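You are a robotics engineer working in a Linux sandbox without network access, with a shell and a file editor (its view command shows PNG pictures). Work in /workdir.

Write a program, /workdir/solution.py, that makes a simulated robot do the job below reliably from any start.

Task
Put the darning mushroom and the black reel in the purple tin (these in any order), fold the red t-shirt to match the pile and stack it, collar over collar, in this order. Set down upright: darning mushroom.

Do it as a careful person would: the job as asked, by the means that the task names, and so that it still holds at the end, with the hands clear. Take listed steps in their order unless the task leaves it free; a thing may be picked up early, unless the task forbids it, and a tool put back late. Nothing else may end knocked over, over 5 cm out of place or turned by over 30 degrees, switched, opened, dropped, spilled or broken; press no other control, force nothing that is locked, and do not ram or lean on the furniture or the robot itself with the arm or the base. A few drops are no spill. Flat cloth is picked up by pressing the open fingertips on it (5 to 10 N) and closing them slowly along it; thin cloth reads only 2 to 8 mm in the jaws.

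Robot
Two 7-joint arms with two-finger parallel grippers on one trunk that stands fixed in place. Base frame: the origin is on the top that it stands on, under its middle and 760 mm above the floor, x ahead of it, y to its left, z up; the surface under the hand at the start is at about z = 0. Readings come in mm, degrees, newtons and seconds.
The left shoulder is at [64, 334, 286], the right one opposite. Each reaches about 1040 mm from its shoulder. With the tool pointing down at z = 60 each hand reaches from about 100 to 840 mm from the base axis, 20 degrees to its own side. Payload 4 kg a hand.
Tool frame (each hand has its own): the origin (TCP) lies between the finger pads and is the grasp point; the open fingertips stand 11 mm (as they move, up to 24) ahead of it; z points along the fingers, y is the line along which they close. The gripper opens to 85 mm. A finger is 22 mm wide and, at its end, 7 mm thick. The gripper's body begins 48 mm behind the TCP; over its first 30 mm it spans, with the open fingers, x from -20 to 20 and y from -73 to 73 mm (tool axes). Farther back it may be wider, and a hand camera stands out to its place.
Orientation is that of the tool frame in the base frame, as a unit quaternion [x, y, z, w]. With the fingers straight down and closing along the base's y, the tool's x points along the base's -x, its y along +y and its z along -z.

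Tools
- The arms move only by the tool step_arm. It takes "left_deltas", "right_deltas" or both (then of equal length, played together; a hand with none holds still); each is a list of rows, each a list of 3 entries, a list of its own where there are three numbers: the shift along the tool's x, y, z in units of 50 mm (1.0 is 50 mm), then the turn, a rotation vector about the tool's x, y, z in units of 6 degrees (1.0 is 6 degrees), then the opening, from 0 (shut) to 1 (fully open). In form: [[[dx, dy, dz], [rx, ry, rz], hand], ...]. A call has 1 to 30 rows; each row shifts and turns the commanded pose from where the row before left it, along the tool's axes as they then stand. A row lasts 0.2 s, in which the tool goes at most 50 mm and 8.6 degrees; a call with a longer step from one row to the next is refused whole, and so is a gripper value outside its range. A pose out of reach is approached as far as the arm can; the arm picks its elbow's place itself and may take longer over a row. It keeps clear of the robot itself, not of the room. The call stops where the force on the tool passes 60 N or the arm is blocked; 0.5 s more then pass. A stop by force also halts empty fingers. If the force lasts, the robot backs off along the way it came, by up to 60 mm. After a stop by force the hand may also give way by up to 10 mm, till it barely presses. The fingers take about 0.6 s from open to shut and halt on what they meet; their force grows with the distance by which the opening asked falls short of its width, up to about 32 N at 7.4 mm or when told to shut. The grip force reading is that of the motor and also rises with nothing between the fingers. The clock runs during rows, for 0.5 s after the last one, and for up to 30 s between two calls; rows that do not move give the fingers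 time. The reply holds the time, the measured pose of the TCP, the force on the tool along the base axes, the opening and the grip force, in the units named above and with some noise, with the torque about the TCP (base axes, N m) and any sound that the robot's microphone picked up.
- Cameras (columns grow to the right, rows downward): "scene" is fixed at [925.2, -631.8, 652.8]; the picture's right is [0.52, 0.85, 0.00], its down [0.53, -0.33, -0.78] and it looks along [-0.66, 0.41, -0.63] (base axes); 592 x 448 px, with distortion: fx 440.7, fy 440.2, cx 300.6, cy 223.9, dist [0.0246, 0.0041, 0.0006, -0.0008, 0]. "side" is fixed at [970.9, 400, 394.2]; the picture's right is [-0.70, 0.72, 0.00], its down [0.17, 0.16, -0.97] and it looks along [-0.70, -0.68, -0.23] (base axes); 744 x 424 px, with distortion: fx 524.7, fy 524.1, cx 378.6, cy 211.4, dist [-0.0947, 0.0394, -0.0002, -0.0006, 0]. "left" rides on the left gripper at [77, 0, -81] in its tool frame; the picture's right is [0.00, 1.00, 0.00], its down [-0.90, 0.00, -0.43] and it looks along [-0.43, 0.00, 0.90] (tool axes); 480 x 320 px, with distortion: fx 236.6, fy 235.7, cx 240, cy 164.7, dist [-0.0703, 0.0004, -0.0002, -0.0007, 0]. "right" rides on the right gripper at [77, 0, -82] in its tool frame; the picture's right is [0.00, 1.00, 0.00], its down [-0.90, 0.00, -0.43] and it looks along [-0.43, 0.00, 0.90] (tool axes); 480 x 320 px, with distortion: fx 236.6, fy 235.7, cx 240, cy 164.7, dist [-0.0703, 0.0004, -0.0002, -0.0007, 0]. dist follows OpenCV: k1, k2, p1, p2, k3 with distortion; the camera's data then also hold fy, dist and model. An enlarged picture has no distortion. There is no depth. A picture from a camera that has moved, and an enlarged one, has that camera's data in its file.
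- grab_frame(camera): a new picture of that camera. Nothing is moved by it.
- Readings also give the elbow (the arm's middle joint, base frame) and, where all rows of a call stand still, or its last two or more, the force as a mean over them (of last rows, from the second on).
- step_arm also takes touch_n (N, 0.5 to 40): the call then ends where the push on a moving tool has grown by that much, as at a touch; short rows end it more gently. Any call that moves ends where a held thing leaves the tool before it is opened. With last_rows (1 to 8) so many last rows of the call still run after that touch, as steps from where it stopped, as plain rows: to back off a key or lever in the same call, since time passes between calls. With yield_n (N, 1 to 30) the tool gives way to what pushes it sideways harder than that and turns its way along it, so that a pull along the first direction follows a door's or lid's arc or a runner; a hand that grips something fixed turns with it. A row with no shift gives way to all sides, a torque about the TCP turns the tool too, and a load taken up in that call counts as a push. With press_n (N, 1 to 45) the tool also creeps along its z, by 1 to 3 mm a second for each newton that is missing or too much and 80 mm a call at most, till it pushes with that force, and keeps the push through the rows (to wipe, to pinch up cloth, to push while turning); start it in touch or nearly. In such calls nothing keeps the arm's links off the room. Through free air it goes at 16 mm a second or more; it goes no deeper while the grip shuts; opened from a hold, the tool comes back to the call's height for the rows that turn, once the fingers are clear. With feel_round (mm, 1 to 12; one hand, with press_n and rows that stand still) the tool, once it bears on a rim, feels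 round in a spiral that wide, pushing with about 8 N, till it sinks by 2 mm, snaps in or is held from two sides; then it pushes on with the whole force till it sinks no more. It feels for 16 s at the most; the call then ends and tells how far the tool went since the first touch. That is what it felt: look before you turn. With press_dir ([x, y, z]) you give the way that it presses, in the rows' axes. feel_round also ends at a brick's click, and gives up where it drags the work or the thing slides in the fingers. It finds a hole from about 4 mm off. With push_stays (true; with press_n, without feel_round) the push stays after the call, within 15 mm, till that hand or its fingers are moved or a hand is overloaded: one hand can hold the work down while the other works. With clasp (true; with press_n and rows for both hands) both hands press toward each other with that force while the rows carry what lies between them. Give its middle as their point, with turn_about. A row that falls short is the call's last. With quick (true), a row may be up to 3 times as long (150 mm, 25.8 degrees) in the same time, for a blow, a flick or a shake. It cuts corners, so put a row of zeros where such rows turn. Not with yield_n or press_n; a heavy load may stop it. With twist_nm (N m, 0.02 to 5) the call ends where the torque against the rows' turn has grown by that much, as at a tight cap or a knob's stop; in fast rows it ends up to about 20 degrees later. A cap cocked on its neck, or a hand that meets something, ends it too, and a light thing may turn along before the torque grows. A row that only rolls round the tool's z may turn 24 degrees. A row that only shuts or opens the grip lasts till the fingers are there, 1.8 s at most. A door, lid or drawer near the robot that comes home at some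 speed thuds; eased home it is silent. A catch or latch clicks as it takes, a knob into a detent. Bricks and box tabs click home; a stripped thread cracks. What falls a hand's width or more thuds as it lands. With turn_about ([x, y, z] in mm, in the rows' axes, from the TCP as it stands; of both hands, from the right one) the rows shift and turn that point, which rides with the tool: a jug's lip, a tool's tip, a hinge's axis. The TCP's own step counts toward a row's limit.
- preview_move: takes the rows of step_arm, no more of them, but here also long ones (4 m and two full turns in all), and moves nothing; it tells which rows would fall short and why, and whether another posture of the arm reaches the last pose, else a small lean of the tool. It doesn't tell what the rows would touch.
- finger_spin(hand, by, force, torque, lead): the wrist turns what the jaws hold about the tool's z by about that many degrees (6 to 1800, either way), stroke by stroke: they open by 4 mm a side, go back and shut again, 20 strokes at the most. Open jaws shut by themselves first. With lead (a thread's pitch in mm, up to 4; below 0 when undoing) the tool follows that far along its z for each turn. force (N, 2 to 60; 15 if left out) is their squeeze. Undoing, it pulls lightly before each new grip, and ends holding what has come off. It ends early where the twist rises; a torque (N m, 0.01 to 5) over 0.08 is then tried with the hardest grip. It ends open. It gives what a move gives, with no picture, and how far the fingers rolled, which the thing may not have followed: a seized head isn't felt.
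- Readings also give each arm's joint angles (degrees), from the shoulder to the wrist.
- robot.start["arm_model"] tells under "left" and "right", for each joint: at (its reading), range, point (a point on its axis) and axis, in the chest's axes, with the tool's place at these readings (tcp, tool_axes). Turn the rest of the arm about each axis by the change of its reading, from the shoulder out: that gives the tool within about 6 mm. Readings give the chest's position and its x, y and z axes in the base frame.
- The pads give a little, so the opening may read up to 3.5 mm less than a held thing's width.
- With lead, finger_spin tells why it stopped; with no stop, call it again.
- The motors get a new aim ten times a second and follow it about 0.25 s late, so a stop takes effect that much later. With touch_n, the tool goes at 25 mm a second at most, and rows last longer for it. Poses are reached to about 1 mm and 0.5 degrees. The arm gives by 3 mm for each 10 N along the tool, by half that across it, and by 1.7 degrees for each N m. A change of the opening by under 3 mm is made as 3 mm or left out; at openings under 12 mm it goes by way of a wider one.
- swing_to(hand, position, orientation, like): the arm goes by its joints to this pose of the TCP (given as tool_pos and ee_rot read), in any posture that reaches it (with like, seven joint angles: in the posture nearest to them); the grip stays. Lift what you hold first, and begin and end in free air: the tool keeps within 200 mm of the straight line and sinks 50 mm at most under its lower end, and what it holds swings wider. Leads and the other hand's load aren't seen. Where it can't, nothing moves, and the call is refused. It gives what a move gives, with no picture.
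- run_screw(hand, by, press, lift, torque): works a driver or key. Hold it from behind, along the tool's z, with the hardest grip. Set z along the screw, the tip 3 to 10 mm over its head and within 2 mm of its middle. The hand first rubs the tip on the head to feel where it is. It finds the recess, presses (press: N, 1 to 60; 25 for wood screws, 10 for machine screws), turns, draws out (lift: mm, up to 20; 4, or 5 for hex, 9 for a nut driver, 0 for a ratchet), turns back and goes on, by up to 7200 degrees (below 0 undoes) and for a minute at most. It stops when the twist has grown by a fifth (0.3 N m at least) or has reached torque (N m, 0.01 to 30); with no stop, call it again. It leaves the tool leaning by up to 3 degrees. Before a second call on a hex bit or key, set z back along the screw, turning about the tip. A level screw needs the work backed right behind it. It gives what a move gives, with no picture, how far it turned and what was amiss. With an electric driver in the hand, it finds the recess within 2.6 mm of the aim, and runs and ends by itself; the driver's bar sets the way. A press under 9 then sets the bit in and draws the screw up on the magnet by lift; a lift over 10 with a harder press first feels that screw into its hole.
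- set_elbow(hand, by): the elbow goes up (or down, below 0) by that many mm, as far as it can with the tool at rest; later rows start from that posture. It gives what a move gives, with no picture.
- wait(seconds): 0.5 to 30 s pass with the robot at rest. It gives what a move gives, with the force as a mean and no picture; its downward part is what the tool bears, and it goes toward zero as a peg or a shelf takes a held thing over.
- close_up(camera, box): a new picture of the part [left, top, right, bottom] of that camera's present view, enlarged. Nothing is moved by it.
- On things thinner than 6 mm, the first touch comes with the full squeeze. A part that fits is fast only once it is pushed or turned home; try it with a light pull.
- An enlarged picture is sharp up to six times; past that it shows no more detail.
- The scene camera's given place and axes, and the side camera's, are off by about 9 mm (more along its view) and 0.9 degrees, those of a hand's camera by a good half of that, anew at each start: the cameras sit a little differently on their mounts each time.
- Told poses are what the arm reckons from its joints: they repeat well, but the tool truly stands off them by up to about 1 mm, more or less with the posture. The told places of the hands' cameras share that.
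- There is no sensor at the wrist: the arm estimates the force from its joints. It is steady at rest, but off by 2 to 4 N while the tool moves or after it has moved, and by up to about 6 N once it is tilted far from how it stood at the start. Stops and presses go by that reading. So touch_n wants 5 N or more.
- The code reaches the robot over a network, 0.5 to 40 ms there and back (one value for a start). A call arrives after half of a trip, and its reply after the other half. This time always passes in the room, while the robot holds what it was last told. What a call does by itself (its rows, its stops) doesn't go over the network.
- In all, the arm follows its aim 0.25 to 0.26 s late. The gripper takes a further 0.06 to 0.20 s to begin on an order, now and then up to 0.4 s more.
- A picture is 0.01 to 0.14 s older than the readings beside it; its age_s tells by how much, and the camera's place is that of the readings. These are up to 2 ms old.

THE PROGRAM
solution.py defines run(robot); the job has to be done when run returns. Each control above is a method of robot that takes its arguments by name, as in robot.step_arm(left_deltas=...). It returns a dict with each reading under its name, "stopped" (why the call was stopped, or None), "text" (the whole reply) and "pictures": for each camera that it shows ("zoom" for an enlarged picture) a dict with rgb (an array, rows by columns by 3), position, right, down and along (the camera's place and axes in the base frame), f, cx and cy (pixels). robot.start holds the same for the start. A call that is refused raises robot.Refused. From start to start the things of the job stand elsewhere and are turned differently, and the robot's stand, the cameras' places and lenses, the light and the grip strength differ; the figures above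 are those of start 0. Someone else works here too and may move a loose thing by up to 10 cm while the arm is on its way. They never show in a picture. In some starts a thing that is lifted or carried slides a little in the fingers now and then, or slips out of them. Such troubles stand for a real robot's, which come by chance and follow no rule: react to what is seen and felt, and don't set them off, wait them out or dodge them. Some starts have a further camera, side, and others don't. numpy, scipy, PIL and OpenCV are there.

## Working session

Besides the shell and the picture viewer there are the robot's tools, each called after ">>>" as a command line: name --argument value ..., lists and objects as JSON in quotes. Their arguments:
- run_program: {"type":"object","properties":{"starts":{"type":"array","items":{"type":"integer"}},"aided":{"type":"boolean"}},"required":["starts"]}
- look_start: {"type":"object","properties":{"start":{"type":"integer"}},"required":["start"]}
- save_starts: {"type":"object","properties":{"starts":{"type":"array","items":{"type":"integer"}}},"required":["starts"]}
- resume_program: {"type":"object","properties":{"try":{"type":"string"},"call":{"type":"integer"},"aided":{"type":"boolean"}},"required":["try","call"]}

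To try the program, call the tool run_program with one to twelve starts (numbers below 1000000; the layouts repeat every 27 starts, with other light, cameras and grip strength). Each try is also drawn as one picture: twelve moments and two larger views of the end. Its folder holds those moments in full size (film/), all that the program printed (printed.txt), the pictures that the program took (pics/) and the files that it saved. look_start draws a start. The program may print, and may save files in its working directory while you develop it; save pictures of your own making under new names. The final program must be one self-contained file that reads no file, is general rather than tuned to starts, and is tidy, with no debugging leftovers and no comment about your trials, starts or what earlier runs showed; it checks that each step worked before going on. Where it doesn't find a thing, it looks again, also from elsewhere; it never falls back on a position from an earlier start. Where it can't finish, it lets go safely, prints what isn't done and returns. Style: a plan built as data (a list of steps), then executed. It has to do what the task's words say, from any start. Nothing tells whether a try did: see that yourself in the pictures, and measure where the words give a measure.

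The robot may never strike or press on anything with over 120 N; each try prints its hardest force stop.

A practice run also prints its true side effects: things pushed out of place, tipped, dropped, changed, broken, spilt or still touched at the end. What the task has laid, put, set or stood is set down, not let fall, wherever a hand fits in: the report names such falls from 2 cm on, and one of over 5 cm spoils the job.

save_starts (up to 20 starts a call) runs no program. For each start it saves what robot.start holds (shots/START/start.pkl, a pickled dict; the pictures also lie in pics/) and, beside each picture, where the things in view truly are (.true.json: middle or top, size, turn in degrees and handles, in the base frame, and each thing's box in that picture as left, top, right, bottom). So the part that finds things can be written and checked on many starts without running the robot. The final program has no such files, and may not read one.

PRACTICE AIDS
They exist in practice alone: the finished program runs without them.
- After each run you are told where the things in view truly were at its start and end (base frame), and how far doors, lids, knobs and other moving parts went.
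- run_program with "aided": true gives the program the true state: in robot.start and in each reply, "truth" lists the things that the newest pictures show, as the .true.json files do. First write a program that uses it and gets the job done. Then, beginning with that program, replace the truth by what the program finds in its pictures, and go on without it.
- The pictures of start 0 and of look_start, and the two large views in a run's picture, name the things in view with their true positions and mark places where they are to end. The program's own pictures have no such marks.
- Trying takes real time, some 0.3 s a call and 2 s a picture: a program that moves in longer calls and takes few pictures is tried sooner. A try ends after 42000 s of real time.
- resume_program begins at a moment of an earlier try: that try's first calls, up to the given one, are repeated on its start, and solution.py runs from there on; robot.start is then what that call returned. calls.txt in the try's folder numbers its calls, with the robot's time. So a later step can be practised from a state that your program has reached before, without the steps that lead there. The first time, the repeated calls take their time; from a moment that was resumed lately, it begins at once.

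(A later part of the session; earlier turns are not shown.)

```bash
cd /workdir; ls; wc -l src/*; cat build.sh; cat src/a_base* src/b_arms*
```

```text
__pycache__
build.sh
dev
mock
pics
runs
shots
solution.py
src
start0
view
   117 src/a_base.py
   365 src/b_arms.py
   270 src/c_sight.py
   150 src/d_shirt.py
   226 src/e_tin.py
    69 src/f_desk.py
   303 src/g_cloth.py
   262 src/h_spread.py
   160 src/i_fold.py
    76 src/j_job.py
  1998 total
#!/bin/sh
# usage: build.sh [extra dev files]; with no argument builds the plain program
cd /workdir; cat src/*.py "$@" > solution.py
"""Put the darning mushroom and the black reel in the purple tin, then fold the red t-shirt onto the pile.

Lengths are in mm and angles in degrees, in the robot's base frame. A hand's pose is the vector
(x, y, z, yaw, tilt_x, tilt_y, opening): the place of its shut fingertips, the heading of its camera
side, and the lean of its fingers from straight down.
"""
import itertools
import re
from contextlib import suppress
from dataclasses import dataclass, replace

import cv2
import numpy as np
from scipy import ndimage, optimize
from scipy.spatial.transform import Rotation

HANDS = ("left", "right")
YAW, TILT, GAP = 3, slice(4, 6), 6
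OPEN = 85.0


class Trouble(Exception):
    """A step did not go as planned."""


class Shortfall(Trouble):
    """An arm did not get to where it was sent."""


class Untidy(Trouble):
    """The shirt does not lie as a step needs it or should have left it."""


# ---------------------------------------------------------------- geometry

def wrap(angle, period=360):
    return (angle + period / 2) % period - period / 2


def norm(v):
    return np.linalg.norm(v, axis=-1)


def unit(v):
    v = np.asarray(v, float)
    return v / np.maximum(norm(v), 1e-9)[..., None]


def dot(a, b):
    return np.sum(a * b, axis=-1)


def heading(v):
    return np.degrees(np.arctan2(v[..., 1], v[..., 0]))


def toward(angle):
    return np.stack([np.cos(np.radians(angle)), np.sin(np.radians(angle))], -1)


def left_of(v):
    return np.stack([-v[..., 1], v[..., 0]], -1)


def over(value, scale):
    """A penalty that is zero up to 0 and reaches one at the scale."""
    return (np.maximum(value, 0) / scale) ** 2


@dataclass
class Frame:
    """A place and a direction on the table; origin and axis may also be arrays of many."""
    origin: np.ndarray
    axis: np.ndarray

    def at(self, along, across=0.0):
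        return self.origin + along * self.axis + across * left_of(self.axis)

    def turned(self, vector):
        return vector[0] * self.axis + vector[1] * left_of(self.axis)

    def local(self, points):
        offset = points - self.origin
        return np.stack([dot(offset, self.axis), dot(offset, left_of(self.axis))], -1)


class Sheet:
    """A square raster on a level plane, with rows along x and columns along y."""

    def __init__(self, centre, half, step):
        self.corner, self.step = np.asarray(centre[:2], float) - half, step
        ticks = np.arange(0, 2 * half + step, step)
        self.points = self.corner + np.stack(np.meshgrid(ticks, ticks, indexing="ij"), -1)

    def read(self, image, points):
        index = np.rint((points - self.corner) / self.step).astype(int).clip(0, len(image) - 1)
        return image[index[..., 0], index[..., 1]]

    def fill(self, polygon):
        image = np.zeros(self.points.shape[:2], np.uint8)
        corners = (np.asarray(polygon) - self.corner)[:, ::-1] / self.step
        return cv2.fillPoly(image, [np.rint(corners * 16).astype(np.int32)], 1, shift=4) > 0

    def distance(self, mask):
        """Distance from the mask, negative inside it."""
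        def depth(m):
            return cv2.distanceTransform(m.astype(np.uint8), cv2.DIST_L2, 5).clip(0, 1e4)
        return (depth(~mask) - depth(mask) + np.where(mask, 0.5, -0.5)) * self.step

    def outline(self, mask):
        contours = cv2.findContours(mask.astype(np.uint8), cv2.RETR_EXTERNAL, cv2.CHAIN_APPROX_NONE)[0]
        return self.corner + self.step * max(contours, key=len)[:, 0, ::-1]

    def area(self, mask):
        return mask.sum() * self.step ** 2


# ---------------------------------------------------------------- the arms

UPPER_ARM, FOREARM, WRIST_TO_TCP, FINGERTIP = 421.0, 314.0, 310.0, 24.0
HAND_BALLS = np.array([
    (0, 0, 5, 16), (0, 0, -28, 26), (0, 42, -60, 28), (0, -42, -60, 28), (0, 0, -100, 42), (80, 0, -92, 25),
    (-50, 0, -112, 20), (56, 26, -152, 26), (56, -26, -152, 26), (0, 0, -155, 46), (0, 0, -210, 46),
    (0, 0, -260, 50), (0, 0, -310, 58)], float)
FOREARM_BALLS = np.array([(0.22, 52), (0.48, 58), (0.74, 68), (1.0, 80)])
UPPER_BALLS = np.array([(0.0, 60), (0.27, 60), (0.52, 66), (0.76, 72)])
RADII = np.r_[HAND_BALLS[:, 3], FOREARM_BALLS[:, 1], UPPER_BALLS[:, 1]]
TILT_CHANGES = np.array([t for t in itertools.product(np.arange(-77.0, 78, 7), repeat=2) if np.hypot(*t) < 80])
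FEASIBLE, TRANSIT_HEIGHT, CLUTTER_HEIGHT = 6.0, 180.0, 70.0


def other_hand(hand):
    return HANDS[hand == "left"]


def tool_axes(yaw, tilts):
    tilts = np.atleast_2d(tilts)
    lean = Rotation.from_rotvec(np.c_[tilts[:, 1], -tilts[:, 0], np.zeros(len(tilts))], degrees=True)
    c, s = toward(yaw)
    return lean.as_matrix() @ np.array([[c, s, 0], [s, -c, 0], [0, 0, -1]])


def axes_of(pose):
    return tool_axes(pose[YAW], pose[TILT])[0]


def tcp_of(pose):
    return pose[:3] - FINGERTIP * axes_of(pose)[:, 2]


def finger_length(gap):
    """How far the fingertips stand ahead of the TCP at this opening."""
    return FINGERTIP - 57 * (1 - np.sqrt(1 - ((gap / 2 - 5) / 57) ** 2))


def moved(pose, by=(0.0, 0.0), up=0.0, gap=None):
    return np.r_[pose[:2] + by, pose[2] + up, pose[3:6], pose[GAP] if gap is None else gap]


@dataclass
class Aim:
    """Where a hand has to be; the planner picks a tilt near the liked one, out of `tilts` if these are given."""
    point: np.ndarray
    yaw: float
    gap: float = 0.0
    liked: tuple = (0.0, 0.0)
    tilts: np.ndarray = None
    extra: np.ndarray = 0.0

    def pose(self, tilts, index):
        return np.r_[self.point if self.point.ndim == 1 else self.point[index], self.yaw, tilts[index], self.gap]


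class Planner:
    """Rates and chooses hand poses by the reach of the arms and by the room around them."""

    def __init__(self, start):
        self.shoulder = {}
        for hand in HANDS:
            joints = np.array(start["arm_model"][hand]["point"]) + start["chest position"]
            self.shoulder[hand] = np.r_[joints[0, :2], joints[1, 2]]
        self.columns = [(s[:2], 50.0, s[2] + 50) for s in self.shoulder.values()]
        self.columns += [(np.zeros(2), 60.0, 135.0), (np.zeros(2), 25.0, 1500.0)]
        self.heights = lambda points: CLUTTER_HEIGHT
        self.radii, self.levels = np.arange(10.0, 1300, 10), np.arange(0.0, 601, 50)
        radial = np.c_[np.arange(-45.0, 71, 5), np.zeros(24)]
        spots = np.stack(np.meshgrid(self.radii, [0.0], self.levels, indexing="ij"), -1)[:, 0, :, None]
        strain = self.posture(np.r_[0, 0, self.shoulder["left"][2]], spots, tool_axes(0, radial), 0)[0]
        self.reach_table = (strain + (radial[:, 0] / 50) ** 2).min(-1)

    @staticmethod
    def posture(shoulder, point, axes, yaw):
        """Strain, elbow and wrist of an arm that holds its elbow up."""
        fingers = axes[..., 2]
        wrist = point - (FINGERTIP + WRIST_TO_TCP) * fingers
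        span = wrist - shoulder
        length, radius = norm(span), norm(span[..., :2])
        out = unit(span * [1, 1, 0])
        reach = length.clip(120, UPPER_ARM + FOREARM - 1)
        rise = np.arctan2(span[..., 2], radius) + np.arccos(
            (UPPER_ARM ** 2 + reach ** 2 - FOREARM ** 2) / (2 * UPPER_ARM * reach))
        elbow = shoulder + UPPER_ARM * (np.cos(rise)[..., None] * out + np.sin(rise)[..., None] * [0, 0, 1])
        forearm = unit(wrist - elbow)
        hinge = unit(np.cross(forearm, fingers))
        bend = np.degrees(np.arccos(dot(forearm, fingers).clip(-1, 1)))
        swing = np.degrees(np.arccos(dot(hinge, np.cross([0, 0, 1], out)).clip(-1, 1)))
        roll = np.degrees(np.arctan2(dot(axes[..., 0], hinge), dot(axes[..., 0], np.cross(fingers, hinge))))
        turn = yaw - heading(span)
        roll = np.abs(turn + wrap(roll - turn))
        strain = (over(length - 680, 22) + over(length - 716, 4) + over(305 - length, 25) + over(200 - radius, 80)
                  + over(bend - 100, 8) + over(30 - bend, 12) + over(swing - 50, 25) + over(roll - 140, 13))
        return strain, elbow, wrist

    def joints(self, hand, pose):
        """Rough joint angles of the posture in which the planner expects an arm to hold this pose."""
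        shoulder, axes, sign = self.shoulder[hand], axes_of(pose), -1 if hand == "left" else 1
        _, elbow, wrist = self.posture(shoulder, pose[:3], axes, pose[YAW])
        links = unit([(0, 0, 1), elbow - shoulder, wrist - elbow, axes[:, 2]])
        lift, elbow_bend, wrist_bend = np.degrees(np.arccos(dot(links[1:], links[:-1])))
        plane, lift = heading(wrist - shoulder), lift * np.sign((elbow - shoulder)[:2] @ (wrist - shoulder)[:2])
        return [sign * plane, lift, 0, elbow_bend, 0, wrist_bend, sign * np.clip(pose[YAW] - plane, -170, 170)]

    def reach(self, hand, points, z):
        """A quick rating of many places for one hand, whose arm has to pass the pole and the other arm's foot."""
        shoulder, column = self.shoulder[hand][:2], self.reach_table[:, np.abs(self.levels - z).argmin()]
        span = points - shoulder
        nearest = shoulder + span * (dot(-shoulder, span) / dot(span, span)).clip(0, 1)[..., None]
        return (np.interp(norm(span), self.radii, column) + over(125 - norm(nearest), 25)
                + over(260 - norm(points - self.shoulder[other_hand(hand)][:2]), 50))

    def reach_of_either(self, points):
        return np.minimum(*(self.reach(hand, points, 0) for hand in HANDS))

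    def reach_of_both(self, left, right, z=0):
        """A quick rating of many pairs of places, which also keeps the arms from crossing."""
        from_left, from_right = (unit((left + right) / 2 - self.shoulder[hand][:2]) for hand in HANDS)
        crossing = np.abs(wrap(heading(left - right) - heading(from_right - from_left)))
        return self.reach("left", left, z) + self.reach("right", right, z) + over(crossing - 35, 28)

    def bearing(self, hand, point):
        return heading(np.asarray(point)[:2] - self.shoulder[hand][:2])

    def options(self, hand, aim):
        """Tilts for an aim, with the balls that make up the arm and the cost of each."""
        tilts = aim.liked + TILT_CHANGES if aim.tilts is None else np.atleast_2d(aim.tilts)
        axes, shoulder = tool_axes(aim.yaw, tilts), self.shoulder[hand]
        cost, elbow, wrist = self.posture(shoulder, aim.point, axes, aim.yaw)
        balls = np.concatenate([
            aim.point[..., None, :] + (HAND_BALLS[:, :3] - [0, 0, FINGERTIP]) @ axes.transpose(0, 2, 1),
            wrist[:, None] + FOREARM_BALLS[:, :1] * (elbow - wrist)[:, None],
            shoulder + UPPER_BALLS[:, :1] * (elbow - shoulder)[:, None]], 1)
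        for centre, radius, top in self.columns:
            part = slice(-len(UPPER_BALLS) if np.allclose(centre, shoulder[:2]) else None)
            room = np.hypot((norm(balls[:, part, :2] - centre) - radius).clip(0), (balls[:, part, 2] - top).clip(0))
            cost = cost + over(30 - (room - RADII[part]).min(1), 10)
        part = slice(2, len(HAND_BALLS) + 2)
        cost = cost + over(10 - (balls[:, part, 2] - RADII[part] - self.heights(balls[:, part, :2])).min(1), 6)
        return tilts, balls, cost + aim.extra + (norm(tilts - aim.liked) / 50) ** 2 + over(norm(tilts) - 78, 3)

    @staticmethod
    def clash(balls, others, margin=42):
        squares = dot(balls, balls)[..., None] + dot(others, others) - 2 * balls @ others.T
        room = np.sqrt(squares.clip(0)) - RADII[:, None] - RADII
        return over(margin - room.min((1, 2)), margin / 3.2)

    def balls(self, hand, pose):
        return self.options(hand, Aim(pose[:3], pose[YAW], tilts=pose[TILT]))[1][0]

    def fit(self, aims, standing=None):
        """Poses for the aimed hands and their cost, with any other hand standing where it is."""
        options = {hand: self.options(hand, aim) for hand, aim in aims.items()}
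        pick = {hand: option[2].argmin() for hand, option in options.items()}
        balls = {hand: self.balls(hand, pose) for hand, pose in (standing or {}).items() if hand not in aims}
        balls.update({hand: options[hand][1][pick[hand]] for hand in aims})
        clash = self.clash(balls["left"][None], balls["right"])[0] if len(balls) == 2 else 0.0
        for weight in (0.03, 0.2, 1.0) if clash > 0.05 else ():
            for hand, (_, shapes, cost) in options.items():
                clashes = self.clash(shapes, balls[other_hand(hand)])
                pick[hand] = (cost + weight * clashes).argmin()
                balls[hand], clash = shapes[pick[hand]], clashes[pick[hand]]
        poses = {hand: aim.pose(options[hand][0], pick[hand]) for hand, aim in aims.items()}
        return poses, clash + sum(options[hand][2][pick[hand]] for hand in aims)

    def raised(self, hand, pose):
        """The pose lifted into free air."""
        if pose[2] >= TRANSIT_HEIGHT:
            return pose
        return self.fit({hand: Aim(np.r_[pose[:2], TRANSIT_HEIGHT], pose[YAW], pose[GAP], pose[TILT])})[0][hand]

    def ease(self, start, waypoints):
        """The way with poses put in whose tilts keep the arms in reach and apart."""
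        way = []
        for end in waypoints:
            change = {hand: pose - start[hand] for hand, pose in end.items()}
            count = 2 + int(max(max(norm(d[:3]) / 110, abs(d[YAW]) / 45) for d in change.values()))
            for share in np.arange(1, count) / count:
                midway = {hand: start[hand] + share * d for hand, d in change.items()}
                way.append(self.fit({h: Aim(p[:3], p[YAW], p[GAP], p[TILT]) for h, p in midway.items()}, start)[0])
            way.append(end)
            start = {**start, **end}
        return way

    def rests(self, hand, gap):
        """Raised poses ahead of a hand's own shoulder."""
        return [self.fit({hand: Aim(np.r_[self.shoulder[hand][:2] + radius * toward(angle), 420], angle, gap)})[0][hand]
                for angle in np.arange(-45.0, 46, 15) for radius in (380, 500)]

    def aside(self, hand, pose, others, sight=None):
        """The nearest pose that keeps a hand from the other arm's poses and from a camera's lines of sight."""
        poses = [self.raised(hand, pose)] + self.rests(hand, pose[GAP])
        balls = np.array([self.balls(hand, rest) for rest in poses])
        cost = norm(np.array(poses)[:, :3] - pose[:3]) / 500
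        cost += 4 * np.max([self.clash(balls, self.balls(other_hand(hand), other), 80) for other in others], 0)
        if sight is not None:
            room = norm(balls[:, :, None] - sight) - RADII[:, None]
            cost += over(35 - room.min((1, 2)), 20)
        return poses[cost.argmin()]

    def routes(self, start, goal):
        """Lists of (hand, pose) that take the hands to the goal one at a time, those with most room first."""
        def crowding(legs):
            poses, worst = dict(start), 0.0
            for hand, pose in legs:
                other = self.balls(other_hand(hand), poses[other_hand(hand)])
                sweep = np.array([self.balls(hand, midway) for midway in np.linspace(poses[hand], pose, 6)[1:]])
                worst, poses[hand] = max(worst, self.clash(sweep, other).max()), pose
            return worst + 2 * len(legs)

        routes = [[(hand, goal[hand]) for hand in order] for order in itertools.permutations(goal)]
        for hand in goal:
            other = other_hand(hand)
            rests = self.rests(other, start[other][GAP])
            rest = self.aside(other, rests[len(rests) // 2], [start[hand], goal[hand]])
            routes.append([(other, rest), (hand, goal[hand]), (other, goal.get(other, start[other]))])
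        return sorted(routes, key=crowding)


class Arms:
    """Moves the hands through poses and tells when they do not get there."""

    def __init__(self, robot, planner):
        self.robot, self.planner, self.reply = robot, planner, robot.start
        self.pose = {}
        self.accept_measured()

    def measured(self, hand, near_yaw=None):
        axes = Rotation.from_quat(self.reply[hand + "_ee_rot"]).as_matrix()
        point = self.reply[hand + "_tool_pos"] + FINGERTIP * axes[:, 2]
        tilt = unit(axes[:2, 2]) * np.degrees(np.arccos(np.clip(-axes[2, 2], -1, 1)))
        yaw = -heading(axes[:, 0] @ tool_axes(0, tilt)[0])
        near_yaw = self.planner.bearing(hand, point) if near_yaw is None else near_yaw
        return np.r_[point, near_yaw + wrap(yaw - near_yaw), tilt, self.gap(hand)]

    def accept_measured(self):
        for hand in HANDS:
            old = self.pose.get(hand)
            pose = self.measured(hand, None if old is None else old[YAW])
            self.pose[hand] = pose if old is None else moved(pose, gap=old[GAP])

    def gap(self, hand):
        return float(self.reply[hand + "_finger_gap"])

    def force(self, hand):
        return np.array(self.reply[hand + "_ft_force"], float)

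    def now(self, hand):
        return moved(self.measured(hand, self.pose[hand][YAW]), gap=self.pose[hand][GAP])

    def commanded(self, hand):
        """The pose last sent, or the measured one if the hand is farther off than its load explains."""
        shift, turn = self.row(self.pose[hand], self.now(hand))
        astray = max(norm(shift), 1.5 * norm(turn)) > 2.5 + 0.4 * norm(self.force(hand))
        return self.now(hand) if astray else self.pose[hand]

    @staticmethod
    def row(before, after):
        axes = axes_of(before)
        return ((tcp_of(after) - tcp_of(before)) @ axes,
                Rotation.from_matrix(axes.T @ axes_of(after)).as_rotvec(degrees=True))

    def travel(self, goal, later=(), sight=None):
        """Goes through free air; a hand with no goal makes room for this and the later poses of the other."""
        if len(goal) == 1:
            (hand, pose), = goal.items()
            idle = other_hand(hand)
            rest = self.planner.aside(idle, self.pose[idle], [pose] + [poses[hand] for poses in later], sight)
            goal = goal if np.allclose(rest, self.pose[idle]) else {**goal, idle: rest}
        low = {hand: self.planner.raised(hand, self.pose[hand]) for hand in HANDS if self.pose[hand][2] < 140}
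        if low:
            with suppress(Shortfall):
                self.move(low)
        for legs in self.planner.routes(self.pose, {hand: self.planner.raised(hand, goal[hand]) for hand in goal}):
            if all(self.swing(hand, pose) or self.slide(hand, pose) for hand, pose in legs):
                break
        else:
            raise Shortfall("there is no free way for the arms")
        if not all(np.allclose(pose, self.pose[hand]) for hand, pose in goal.items()):
            self.move(goal)

    def swing(self, hand, pose):
        """Takes a hand to a pose by its joints; tells whether the arm found a way."""
        try:
            self.reply = self.robot.swing_to(
                hand=hand, position=tcp_of(pose).tolist(), like=list(map(float, self.planner.joints(hand, pose))),
                orientation=Rotation.from_matrix(axes_of(pose)).as_quat().tolist())
        except self.robot.Refused:
            return False
        self.pose[hand] = moved(pose, gap=self.pose[hand][GAP])
        if self.reply["stopped"]:
            self.accept_measured()
            raise Trouble(self.reply["stopped"])
        return True

    def slide(self, hand, pose):
        """Takes a hand to a pose in a straight line, if nothing of the robot is in the way; tells whether it did."""
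        way = self.planner.ease(self.pose, [{hand: pose}])
        return self.can_follow(way) and self.move(*way)

    def can_follow(self, waypoints):
        """Whether the arms, as they now stand, would get through these waypoints with a slight shortfall at most."""
        track = [waypoints[k] for k in np.unique(np.linspace(0, len(waypoints) - 1, 30).round().astype(int))]
        try:
            text = self.robot.preview_move(**self.deltas(track, limited=False))["text"]
        except self.robot.Refused:
            return True
        shortfalls = re.findall(r"row ([\d, ]+)\(.*?short by ([\d.]+) mm and ([\d.]+) degrees", text)
        return all(rows.count(",") < 3 and float(mm) < 12 and float(degrees) < 10 for rows, mm, degrees in shortfalls)

    def carry(self, waypoints, step=40.0):
        self.move(*self.planner.ease(self.pose, waypoints), step=step)

    def come_down(self, poses):
        """Lowers the hands slowly to these poses, or till they bear on something."""
        if not self.move(poses, step=5, touch_n=10) and len(poses) > 1:
            for hand in [hand for hand in poses if self.force(hand)[2] < 6]:
                self.move({hand: poses[hand]}, step=5, touch_n=10)

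    def shift(self, hands, by=(0.0, 0.0), up=0.0, gap=None, **options):
        return self.move({hand: moved(self.pose[hand], by, up, gap) for hand in hands}, **options)

    def rows(self, start, end, step, least):
        """Poses from start to end, so close together that each is one row."""
        count = least
        while True:
            leg = [{h: start[h] + (end[h] - start[h]) * k / count for h in start} for k in range(count + 1)]
            steps = [self.row(a[h], b[h]) for a, b in zip(leg, leg[1:]) for h in start]
            excess = max(max(norm(shift) / step, norm(turn) / 8.2) for shift, turn in steps)
            if excess <= 1:
                return leg[1:]
            count = max(count + 1, int(count * excess))

    def move(self, *waypoints, step=46.0, rows=1, **options):
        """Runs through waypoints ({hand: pose}); returns False if a touch that was asked for ended it."""
        hands = [hand for hand in HANDS if any(hand in waypoint for waypoint in waypoints)]
        track = [{hand: self.pose[hand] for hand in hands}]
        for waypoint in waypoints:
            track += self.rows(track[-1], {**track[-1], **waypoint}, step, rows)
        for part in np.array_split(np.array(track[1:]), -(-(len(track) - 1) // 30)):
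            self.reply = self.robot.step_arm(**self.deltas(part), **options)
            self.pose.update(part[-1])
            if self.reply["stopped"]:
                self.accept_measured()
                if "touch_n" in options:
                    return False
                raise Trouble(self.reply["stopped"])
            if max(norm(self.now(hand)[:3] - self.pose[hand][:3]) for hand in hands) > 25:
                self.accept_measured()
                raise Shortfall("a hand did not reach its pose")
        return True

    def deltas(self, track, limited=True):
        """The rows of a call that leads through these poses."""
        deltas = {}
        for hand in track[0]:
            poses = [self.commanded(hand)] + [poses[hand] for poses in track]
            deltas[hand + "_deltas"] = [
                [list(shift / max(50.0, limited * norm(shift) * 1.004)),
                 list(turn / max(6.0, limited * norm(turn) / 1.425)), float(np.clip(after[GAP] / OPEN, 0, 1))]
                for (shift, turn), after in zip(map(self.row, poses, poses[1:]), poses[1:])]
        return deltas
```

```bash
cd /workdir; cat src/g_cloth*
```

```text
# ---------------------------------------------------------------- handling cloth

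INSET, LAYER, HELD_GAP, PINCH_HOVER, IN_TURN = 24.0, 2.5, 0.5, 70.0, 2.5
LEANS = np.arange(-54.0, 55, 6)


@dataclass
class Hold:
    """A pinch at an edge: the inner finger comes down on the spot and the outer one sweeps the edge up to it."""
    spot: np.ndarray
    inward: np.ndarray
    layers: int = 2
    ground: float = 0.0
    leeway: float = 35.0
    inset: float = INSET
    least_gap: float = HELD_GAP

    @property
    def gap(self):
        return self.inset + 16

    def variants(self):
        """The hold itself and turned about its spot, each with a cost."""
        return [(2.0 * abs(way), replace(self, inward=toward(heading(self.inward) + way * self.leeway)))
                for way in (0, 1, -1)]

    def aim(self, yaw):
        extra, side, lean = LAYER * (self.layers - 2), left_of(self.inward), np.radians(LEANS)
        tilts = LEANS[:, None] * side + np.degrees(np.arcsin(extra / self.gap)) * self.inward
        height = (self.ground - 0.5 + extra / 2 + 10 * np.abs(np.sin(lean))
                  - (FINGERTIP - finger_length(self.gap)) * np.cos(lean))
        place = self.spot - self.gap / 2 * self.inward + (10 * np.cos(lean) * (5 * lean).clip(-1, 1))[:, None] * side
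        return Aim(np.c_[place, height], yaw, self.gap, tilts=tilts)

    def closing(self, pose, share):
        """The pose part way through shutting on the inner finger, with the outer one kept down on the ground."""
        rise = (FINGERTIP - finger_length(self.gap)) * share ** 2 + (0.5 - 0.15 * LAYER * (self.layers - 2)) * share
        return moved(pose, share * (self.gap / 2 - 2) * self.inward, rise, (1 - share) * self.gap)


def landing_aim(point, yaw):
    """An aim for letting go, with no finger lower than the point and little lean along the closing line."""
    ahead, sideways = (grid.ravel()[:, None] for grid in np.meshgrid(LEANS, np.arange(-24.0, 25, 8)))
    rise = 10 * np.abs(np.sin(np.radians(ahead))) + 15 * np.abs(np.sin(np.radians(sideways)))
    return Aim(point + rise * [0, 0, 1], yaw, tilts=ahead * toward(yaw) + sideways * toward(yaw + 90),
               extra=(sideways[:, 0] / 12) ** 2)


@dataclass
class Move:
    """Pinch, carry along a course of ({hand: point}, turn), and let go with a stroke that lays the edge flat."""
    holds: dict
    course: list
    stroke: np.ndarray
    outcome: np.ndarray = None
    span: float = 0.0
    cost: float = 0.0
    relay: object = None
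    yaws: dict = None
    pinches: list = None
    path: list = None

    def key(self):
        return id(self.course), tuple(self.yaws.values())


def laying_profile(depth, run_up):
    """Places along and above the ground through which cloth of that depth is lowered so that it trails."""
    return ((depth + 75 + run_up, depth + 36), (depth - 25 + 0.9 * run_up, depth - 20),
            (0.6 * depth + 0.2 * run_up, 0.6 * depth), (50, 48), (0, 10))


def laying_course(holds, span, frame, side, depth, run_up, level=0.0):
    """Lifts the cloth till it hangs, and lowers it while moving, so that it trails along the frame's axis."""
    spots, profile = {hand: hold.spot for hand, hold in holds.items()}, laying_profile(depth, run_up)
    across = {hand: side * span / 2 * (1 if hand == "left" else -1) for hand in holds}
    if len(holds) == 2:
        turn = wrap(heading(side * left_of(frame.axis)) - heading(spots["left"] - spots["right"]))
    else:
        turn = wrap(heading(frame.axis) - heading(*(hold.inward for hold in holds.values())))
    course = [({hand: np.r_[frame.at(along, across[hand]), level + height] for hand in holds}, turn)
              for along, height in profile]
    middle, top = np.mean(list(spots.values()), 0), frame.at(profile[0][0])
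    lift = Frame(middle + 0.3 * (top - middle), toward(heading(side * left_of(frame.axis)) - 0.7 * turn))
    height = depth + level + 30 if level else 0.85 * depth
    return [({hand: np.r_[lift.at(side * across[hand]), height] for hand in holds}, 0.3 * turn)] + course


def folding_course(holds, landings):
    """Arcs over which the held edges turn over to their landing points."""
    course = []
    for angle in np.radians([35, 70, 110, 145, 180]):
        share, points = (1 - np.cos(angle)) / 2, {}
        for hand, hold in holds.items():
            start = np.r_[hold.spot, 4]
            way = landings[hand] - start
            points[hand] = start + share * way + [0, 0, (6 + 0.35 * norm(way)) * np.sin(angle)]
        course.append((points, 0.0))
    return course


def hovering(hands, poses, up=PINCH_HOVER):
    """The poses with these hands raised."""
    return {hand: moved(pose, up=up * (hand in hands)) for hand, pose in poses.items()}


class ClothHands:
    """Plans and makes moves with cloth in one hand or both."""

    def __init__(self, eyes):
        self.eyes, self.arms, self.planner = eyes, eyes.arms, eyes.planner
        self.thicknesses, self.missed, self.moves_made = [], [], 0

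    def grips(self, hand, hold):
        """The best few ways for a hand to take this hold, with its camera on either side.

        Each is its whole cost, the part of it that is due to turning the hold, the hold and the yaw.
        """
        grips, bearing = [], self.planner.bearing(hand, hold.spot)
        for side in (90, -90):
            options = []
            for cost, variant in hold.variants():
                yaw = bearing + wrap(heading(variant.inward) + side - bearing)
                options.append((cost + self.planner.fit({hand: variant.aim(yaw)})[1], cost, variant, yaw))
            grips += sorted(options, key=lambda option: option[0])[:2]
        grips.sort(key=lambda grip: grip[0])
        return [grip for grip in grips if grip[0] < grips[0][0] + 4 * FEASIBLE]

    def stage(self, points, yaws, stroke=None):
        """Poses for one stage of a course, with the hands turned to these yaws as far as they can, and the cost."""
        aims, twist = {}, 0.0
        for hand, point in points.items():
            bearing = self.planner.bearing(hand, point)
            yaw = np.clip(yaws[hand], bearing - 130, bearing + 130)
            twist += ((yaw - yaws[hand]) / 25) ** 2 * (len(points) - 0.97)
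            aims[hand] = Aim(point, yaw)
            if stroke is not None:
                before, after = (landing_aim(point + share * np.r_[stroke, 0], yaw) for share in (0, 1))
                costs = [self.planner.options(hand, aim)[2] for aim in (before, after)]
                aims[hand] = replace(before, extra=before.extra + (costs[1] - costs[0]).clip(0))
        poses, cost = self.planner.fit(aims)
        return poses, cost + twist

    def trace(self, move, bound=np.inf):
        """Poses along a move's course and their worst cost; gives up once that passes the bound."""
        path, worst = [], 0.0
        for points, turn in reversed(move.course):
            if worst < bound:
                yaws = {hand: yaw + turn for hand, yaw in move.yaws.items()}
                poses, cost = self.stage(points, yaws, None if path else move.stroke)
                path, worst = [poses] + path, max(worst, cost)
        return path, worst

    def pinches(self, holds, yaws):
        """The cost and the list of (hands, poses) for taking the holds at once or, where it is tight, in turn."""
        aims = {hand: hold.aim(yaws[hand]) for hand, hold in holds.items()}
        poses, cost = self.planner.fit(aims)
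        options = [(cost, [(list(holds), poses)])]
        for order in itertools.permutations(holds, 2) if cost > IN_TURN + 1 else ():
            fits = []
            for hand, height in zip(order, (PINCH_HOVER + 20, 26)):
                idle = other_hand(hand)
                leaning = Aim(np.r_[holds[idle].spot, holds[idle].ground + height], yaws[idle],
                              holds[idle].gap * (idle == order[1]))
                fits.append(self.planner.fit({hand: aims[hand], idle: leaning}))
            options.append((IN_TURN + fits[0][1] + fits[1][1], [([hand], fit[0]) for hand, fit in zip(order, fits)]))
        return min(options, key=lambda option: option[0])

    def plan(self, move, bound, barred):
        """The move with the cheapest hand poses filled in, or None if it costs more than the bound."""
        best = None
        base = move.cost + 8 * sum(norm(hold.spot - spot) < 30 for hold in move.holds.values() for spot in self.missed)
        for grips in itertools.product(*(self.grips(hand, hold) for hand, hold in move.holds.items())):
            alone, turning, holds, yaws = (dict(zip(move.holds, values)) for values in zip(*grips))
            option = replace(move, holds=holds, yaws=yaws)
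            if base + sum(alone.values()) < bound and option.key() not in barred:
                cost, option.pinches = self.pinches(holds, yaws)
                cost += base + sum(turning.values())
                option.path, worst = self.trace(option, bound - cost)
                if cost + worst < bound:
                    bound = option.cost = cost + worst
                    best = option
        return best

    def choose(self, moves, limit=3 * FEASIBLE, barred=()):
        """The cheapest of these moves, or None if all of them cost more than the limit."""
        best = None
        for move in sorted(moves, key=lambda move: move.cost):
            bound = best.cost if best else limit
            if move.cost < bound:
                best = self.plan(move, bound, barred) or best
        return best

    def get_ready(self, move):
        """Brings the hands over the holds; tells whether the arms can make the whole move from there."""
        way = [poses for hands, pinch in move.pinches for poses in (hovering(hands, pinch), pinch)] + move.path
        try:
            self.arms.travel(way[0], way[1:])
        except Shortfall:
            return False
        return self.arms.can_follow(way[1:2] + self.planner.ease({**self.arms.pose, **way[1]}, way[2:]))

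    def make(self, moves, cloth, limit):
        """Makes the cheapest of these moves that the arms can follow, and gives it; None if there is none."""
        moves, barred = list(moves), []
        while len(barred) < 5:
            move = self.choose(moves, limit, barred)
            if move is None:
                break
            if self.get_ready(move):
                self.perform(move, cloth)
                return move
            barred.append(move.key())
        return None

    def correction(self, hand, hold, cloth):
        """How far the edge lies from where it was seen before, by a close look from the hovering hand."""
        sheet = Sheet(hold.spot, 100, 1.0)
        rgb, seen = self.eyes.view(hand).from_above(sheet, hold.ground + min(2 * hold.layers, 6))
        red = opened(is_red(rgb), 1)
        nearest = ndimage.distance_transform_edt(~seen, return_distances=False, return_indices=True)
        distance = sheet.distance(red[tuple(nearest)])
        edge = cloth.outline[norm(cloth.outline - (hold.spot - hold.inset * hold.inward)) < 38]
        shifts = np.array(list(itertools.product(np.arange(-24.0, 25), repeat=2)))
        misfit = np.abs(sheet.read(distance, edge + shifts[:, None])).clip(0, 10).mean(1) if len(edge) else 0
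        shift = shifts[(misfit + 0.08 * norm(shifts)).argmin()]
        if sheet.read(distance, hold.spot + shift) > 2 or np.min(misfit) > 8.5:
            raise Trouble("the cloth is not where it was seen")
        return shift

    def check_holds(self, hands):
        if any(self.arms.gap(hand) < HELD_GAP for hand in hands):
            raise Trouble("the cloth is not in the fingers")

    def pinch(self, holds, poses, cloth):
        """Presses the open fingertips on the cloth and closes them along it; a hand with too little tries again."""
        arms = self.arms
        poses = {hand: moved(poses[hand], self.correction(hand, hold, cloth)) for hand, hold in holds.items()}
        arms.move(hovering(poses, poses, 55), hovering(poses, poses, 38))
        for least_force in (6, 11, 16):
            arms.come_down(poses)
            forces = {hand: arms.force(hand)[2] for hand in poses}
            pressed = {hand: moved(arms.pose[hand], up=0.3 * (force - np.clip(force, least_force, least_force + 6)))
                       for hand, force in forces.items()}
            arms.move(*({hand: holds[hand].closing(pose, share) for hand, pose in pressed.items()}
                        for share in np.linspace(0, 1, 7)))
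            poses = {hand: moved(pose, 5 * holds[hand].inward) for hand, pose in poses.items()
                     if arms.gap(hand) < holds[hand].least_gap}
            if not poses:
                return
            arms.shift(poses, gap=18)
            arms.move(hovering(poses, poses, 12), rows=2)
        self.missed += [holds[hand].spot for hand in poses]
        raise Trouble("the cloth does not come into the fingers")

    def stretch(self, span):
        """Raises the two holds and draws them apart to this span, or till the cloth is taut; gives the span."""
        arms = self.arms
        height = max(pose[2] for pose in arms.pose.values()) + 80
        arms.carry([self.planner.fit({hand: Aim(np.r_[pose[:2], height], pose[YAW], liked=pose[TILT])
                                      for hand, pose in arms.pose.items()})[0]])
        line = arms.pose["left"][:2] - arms.pose["right"][:2]
        if span < norm(line) + 6:
            return norm(line)
        widening = unit(line) * (span - norm(line)) / 2
        slack = arms.move(self.planner.fit({
            hand: Aim(pose[:3] + np.r_[widening * way, 0], pose[YAW], liked=pose[TILT])
            for (hand, pose), way in zip(arms.pose.items(), (1, -1))})[0], step=5, touch_n=5)
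        self.check_holds(HANDS)
        return norm(arms.pose["left"][:2] - arms.pose["right"][:2]) - (0 if slack else 10)

    def narrowed(self, move, span):
        """The path for a held line of another length, with the change shared as suits the arms best."""
        options = []
        for share in (0.5, 0.0, 1.0):
            course = []
            for points, turn in move.course:
                change = unit(points["right"] - points["left"]) * (move.span - span)
                course.append(({"left": points["left"] + share * change,
                                "right": points["right"] - (1 - share) * change}, turn))
            path, cost = self.trace(replace(move, course=course))
            options.append((cost + abs(share - 0.5) * abs(move.span - span) / 20, path))
        return min(options, key=lambda option: option[0])[1]

    def perform(self, move, cloth):
        for index, (hands, poses) in enumerate(move.pinches):
            if index:
                self.arms.carry([hovering(hands, poses)])
            self.pinch({hand: move.holds[hand] for hand in hands}, poses, cloth)
        self.thicknesses, self.missed = [self.arms.gap(hand) for hand in move.holds], []
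        self.moves_made += 1
        self.arms.carry(self.narrowed(move, self.stretch(move.span)) if move.span else move.path)
        self.check_holds(move.holds)
        self.let_go(move.holds, move.stroke)

    def let_go(self, hands, stroke):
        """Opens the jaws, tips the standing edge over with one finger and presses it down."""
        steps = ((0, 0, 18), (0, 0, 30), (0, 1, 30), (0.1, 4, 30), (0.4, 6, 30), (0.72, 2, 30), (0.95, -5, 30),
                 (1, -9, 30), (1, -9, 30), (1, 20, 30), (1, 66, 30))
        self.arms.move(*({hand: moved(self.arms.pose[hand], share * stroke, up, gap) for hand in hands}
                         for share, up, gap in steps))
```

```bash
cd /workdir; cat src/i_fold* src/j_job*
```

```text
# ---------------------------------------------------------------- folding and stacking

FOLD_HOLD, COLLAR_INSET, HEM_SHORT, FOLD_SLACK, FRONT_SEAM = 73.0, 36.0, 18.0, 6.0, 0.06


def hem_move(frame, edges, top):
    """Turns the hem, which the hands meet at these places of the frame, over to just short of the top."""
    holds, landings, half = {}, {}, (edges[0][1] - edges[1][1]) / 2
    for hand, (along, across), side in zip(HANDS, edges, (1, -1)):
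        holds[hand] = Hold(frame.at(along + INSET, across), frame.axis, 4, leeway=20, least_gap=2.2)
        landings[hand] = np.r_[frame.at(top - HEM_SHORT - INSET, side * half), 22]
    return Move(holds, folding_course(holds, landings), STROKE * frame.axis)


def stack_move(frame, edges, crease, top, desk, face=1):
    """Lifts the folded shirt by its shoulders and its hem and lays it face up on the pile, the crease first."""
    holds, pile, ground = {}, desk.pile, desk.level(frame.at(top - 100))
    for hand, (along, across) in zip(HANDS, edges[::face]):
        holds[hand] = Hold(frame.at(along - COLLAR_INSET, across), -frame.axis, 8, ground, 15, COLLAR_INSET, 5.0)
    along, across = np.mean(edges, 0)
    depth = along - COLLAR_INSET - crease
    line = Frame(pile.at((top - crease) / 2 - depth, face * across), pile.axis)
    course = laying_course(holds, edges[0][1] - edges[1][1], line, 1, depth, 30, PILE_TOP + 10)
    return Move(holds, course, -(STROKE + 8) * pile.axis, corners_of(pile, *desk.pile_size))


class Shirt:
    """Spreads, folds and stacks the red t-shirt; its frame runs from the middle of the hem to the collar."""

    def __init__(self, eyes, desk):
        self.eyes, self.desk, self.hands = eyes, desk, ClothHands(eyes)
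        self.spreader = Spreader(self)
        self.expected = ring(desk.shirt_place, 140)
        self.frame = self.hand = self.view = None

    def look(self, z=5.0):
        self.hand, self.view, sheet, mask = self.eyes.inspect(is_red, z, 0.2 * SHIRT_AREA, self.expected)
        cloth = Cloth(sheet, mask, self.view.from_above(sheet, z)[0])
        self.expected = cloth.outline[::len(cloth.outline) // 14]
        return cloth

    def shows_front(self, frame, z=5.0):
        collar = corners_of(Frame(frame.at(NAPE[0] - 45), frame.axis), 170, 200)
        close = self.eyes.close_up(self.hand, self.view, at_level(collar, z))
        return neckline(close, Frame(frame.at(NAPE[0]), frame.axis), z, is_red) > FRONT_SEAM

    def handle(self, moves, cloth, limit):
        move = self.hands.make(moves, cloth, limit)
        if move and move.outcome is not None:
            self.expected = move.outcome
        return move

    def spread(self):
        self.frame = self.spreader.spread()

    def crease(self, cloth, side):
        """How far from the middle this side is to be creased, given how wide the other side has come out."""
        half = self.desk.pile_size[1] / 2
        along, across = (self.frame.local(cloth.outline) * [1, -side]).T
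        other = np.median(across[between(along, 100, 370) & (across > 0)])
        return half + (np.clip(half - other, -5, 10) if other < half + 30 else 0)

    def flap_holds(self, cloth, side, crease):
        """Holds on what lies beyond the side crease: the sleeve and the hem's corner, or else the farthest bulge."""
        along, across = (self.frame.local(cloth.outline) * [1, side]).T
        beyond = across - crease

        def hold(u):
            edge = across[np.abs(along - u) < 7].max()
            return Hold(self.frame.at(u, side * (edge - INSET + 2)), -side * left_of(self.frame.axis), 3)

        if beyond.max() < 17:
            return []
        corner = (across - along).argmax()
        sleeve = np.where(along > 240, across - 0.2 * np.abs(along - 325), 0).argmax()
        if beyond[corner] > 25 and beyond[sleeve] > 25:
            return [hold(along[sleeve]), hold(along[corner] + 15)]
        farthest = along[beyond > beyond.max() - 4]
        return [hold(max(np.median(farthest), along[corner] + 15))]

    def flap_move(self, holds, crease):
        """Turns the holds over the crease; a sleeve lands higher, as it comes to lie on more cloth."""
        landings, crease = {}, crease + FOLD_SLACK
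        for hand, hold in holds.items():
            along, across = self.frame.local(hold.spot)
            place = self.frame.at(along, np.sign(across) * (crease - max(abs(across) - crease, 16)))
            landings[hand] = np.r_[place, 23 if along > 240 else 15]
        return Move(holds, folding_course(holds, landings), STROKE * next(iter(holds.values())).inward)

    def check_length(self, cloth):
        (hem, _), (top, _) = cloth.extent(self.frame)
        if abs(hem - 10) > 40 or abs(top - NECK[0] + 5) > 35:
            raise Untidy("the shirt has shifted")

    def fold_side(self, side):
        for _ in range(5):
            cloth = self.look()
            self.check_length(cloth)
            crease = self.crease(cloth, side)
            holds = self.flap_holds(cloth, side, crease)
            if not holds:
                return
            both = [self.flap_move(dict(zip(HANDS, order)), crease) for order in itertools.permutations(holds, 2)]
            single = [self.flap_move({hand: holds[0]}, crease) for hand in HANDS]
            if not (self.handle(both, cloth, 2.5 * FEASIBLE) or self.handle(single, cloth, 6 * FEASIBLE)):
                raise Untidy("a side of the shirt lies out of reach")
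        raise Untidy("a side of the shirt does not stay folded in")

    def folded(self, cloth, length):
        """Sets the frame on the folded shirt's middle line; gives its lower and upper end, if it is square."""
        inner = cloth.sheet.distance(opened(cloth.mask, 10)) < 1
        box = rectangle(cloth.sheet, inner)[0]
        axis = toward(heading(self.frame.axis) + wrap(heading(box.axis) - heading(self.frame.axis), 90))
        self.frame = Frame(box.origin - axis * self.frame.local(box.origin)[0], axis)
        least, most = cloth.extent(self.frame)
        size = most - least
        if (np.abs(size - [length, self.desk.pile_size[1]]) > [0.1 * length, 22]).any():
            raise Untidy("the folded shirt is not of the pile's size")
        if cloth.sheet.area(cloth.mask) < 0.84 * size.prod():
            raise Untidy("the folded shirt is not square")
        return least[0], most[0]

    def edges(self, cloth, end):
        """Where in the frame the left and the right pinch meet the lower (-1) or the upper (1) end."""
        along, across = self.frame.local(cloth.points).T
        near_end = between((end * along).max() - end * along, 30, 60)
        places = [side * min(np.percentile(side * across[near_end], 98) - 16, FOLD_HOLD) for side in (1, -1)]
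        return [(end * (end * along[np.abs(across - place) < 6]).max(), place) for place in places]

    def fold_hem(self):
        cloth = self.look(8)
        if np.ptp(cloth.extent(self.frame)[:, 0]) > 0.75 * NECK[0]:
            top = self.folded(cloth, NECK[0] - 10)[1]
            if not self.handle([hem_move(self.frame, self.edges(cloth, -1), top)], cloth, 6 * FEASIBLE):
                raise Untidy("the hem lies out of reach")
            cloth = self.look(12)
        self.folded(cloth, self.desk.pile_size[0])

    def stack(self):
        if not self.desk.level(self.expected.mean(0)):
            self.desk.find_pile(corners_of(self.desk.pile, *self.desk.pile_size))
            self.expected = corners_of(Frame(self.frame.at(330), self.frame.axis), *self.desk.pile_size)
            self.put_on_pile(self.look(12), 1)
        pile, half = self.desk.pile, self.desk.pile_size / 2
        for attempt in range(3):
            cloth = self.look(PILE_TOP + 10)
            self.frame = Frame(pile.at(NECK[0] - half[0]), -pile.axis)
            if np.abs(cloth.extent(pile) - [-half, half]).max() < 16 + 3 * attempt:
                self.folded(cloth, self.desk.pile_size[0])
                return
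            if attempt < 2:
                self.put_on_pile(cloth, -1)
        raise Untidy("the shirt does not lie square on the pile")

    def put_on_pile(self, cloth, face):
        crease, top = self.folded(cloth, self.desk.pile_size[0])
        if not self.handle([stack_move(self.frame, self.edges(cloth, 1), crease, top, self.desk, face)], cloth, 6 * FEASIBLE):
            raise Untidy("the folded shirt cannot be carried to the pile")


# ---------------------------------------------------------------- the job

class Job:
    """The robot's parts, and what has been found of the things."""

    def __init__(self, robot):
        self.arms = Arms(robot, Planner(robot.start))
        self.eyes = Eyes(robot, self.arms)
        self.tin = self.shirt = None

    def find_tin(self):
        self.tin = Tin(self.eyes)

    def survey_desk(self):
        desk = Desk(self.eyes, self.tin)
        self.arms.planner.heights = desk.heights
        self.shirt = Shirt(self.eyes, desk)

    def let_go(self):
        """Lowers whatever the hands may hold till they touch, opens them and raises them."""
        arms = self.arms
        holding = [hand for hand in HANDS if arms.pose[hand][GAP] == 0 and arms.gap(hand) > HELD_GAP]
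        with suppress(Trouble):
            if holding:
                arms.carry([{hand: moved(arms.pose[hand], up=min(0, 90 - arms.pose[hand][2])) for hand in holding}])
                arms.move({hand: moved(arms.pose[hand], up=min(0, 15 - arms.pose[hand][2])) for hand in holding},
                          step=5, touch_n=6)
        for hand in HANDS:
            with suppress(Trouble):
                if arms.pose[hand][GAP] < 40:
                    arms.shift([hand], gap=42)
                if arms.pose[hand][2] < 110:
                    arms.shift([hand], up=110 - arms.pose[hand][2])


@dataclass
class Step:
    """A part of the job; the plan goes on without one that is not needed by those after it."""
    name: str
    action: object
    tries: int = 5
    needed: bool = True


SPREAD = Step("spread the shirt face down", lambda job: job.shirt.spread(), 8)
PLAN = [
    Step("calibrate the hand cameras", lambda job: job.eyes.calibrate()),
    Step("find the tin", lambda job: job.find_tin()),
    Step("stand the darning mushroom in the tin", lambda job: job.tin.stow(MUSHROOM), needed=False),
    Step("stand the black reel in the tin", lambda job: job.tin.stow(REEL), needed=False),
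    Step("survey the desk", lambda job: job.survey_desk()),
    SPREAD,
    Step("fold in the shirt's left side", lambda job: job.shirt.fold_side(1)),
    Step("fold in the shirt's right side", lambda job: job.shirt.fold_side(-1)),
    Step("fold up the shirt's hem", lambda job: job.shirt.fold_hem()),
    Step("stack the shirt on the pile", lambda job: job.shirt.stack()),
]


def run(robot):
    job, index, failures, undone = Job(robot), 0, [0] * len(PLAN), []
    while index < len(PLAN):
        step = PLAN[index]
        try:
            step.action(job)
            index += 1
        except (Trouble, robot.Refused) as trouble:
            print(f"{step.name}: {trouble}")
            job.let_go()
            failures[index] += 1
            if failures[index] < step.tries:
                index = PLAN.index(SPREAD) if isinstance(trouble, Untidy) else index
            else:
                end = len(PLAN) if step.needed else index + 1
                undone, index = undone + [left.name for left in PLAN[index:end]], end
    print("not done: " + "; ".join(undone) if undone else "all steps are done")
```

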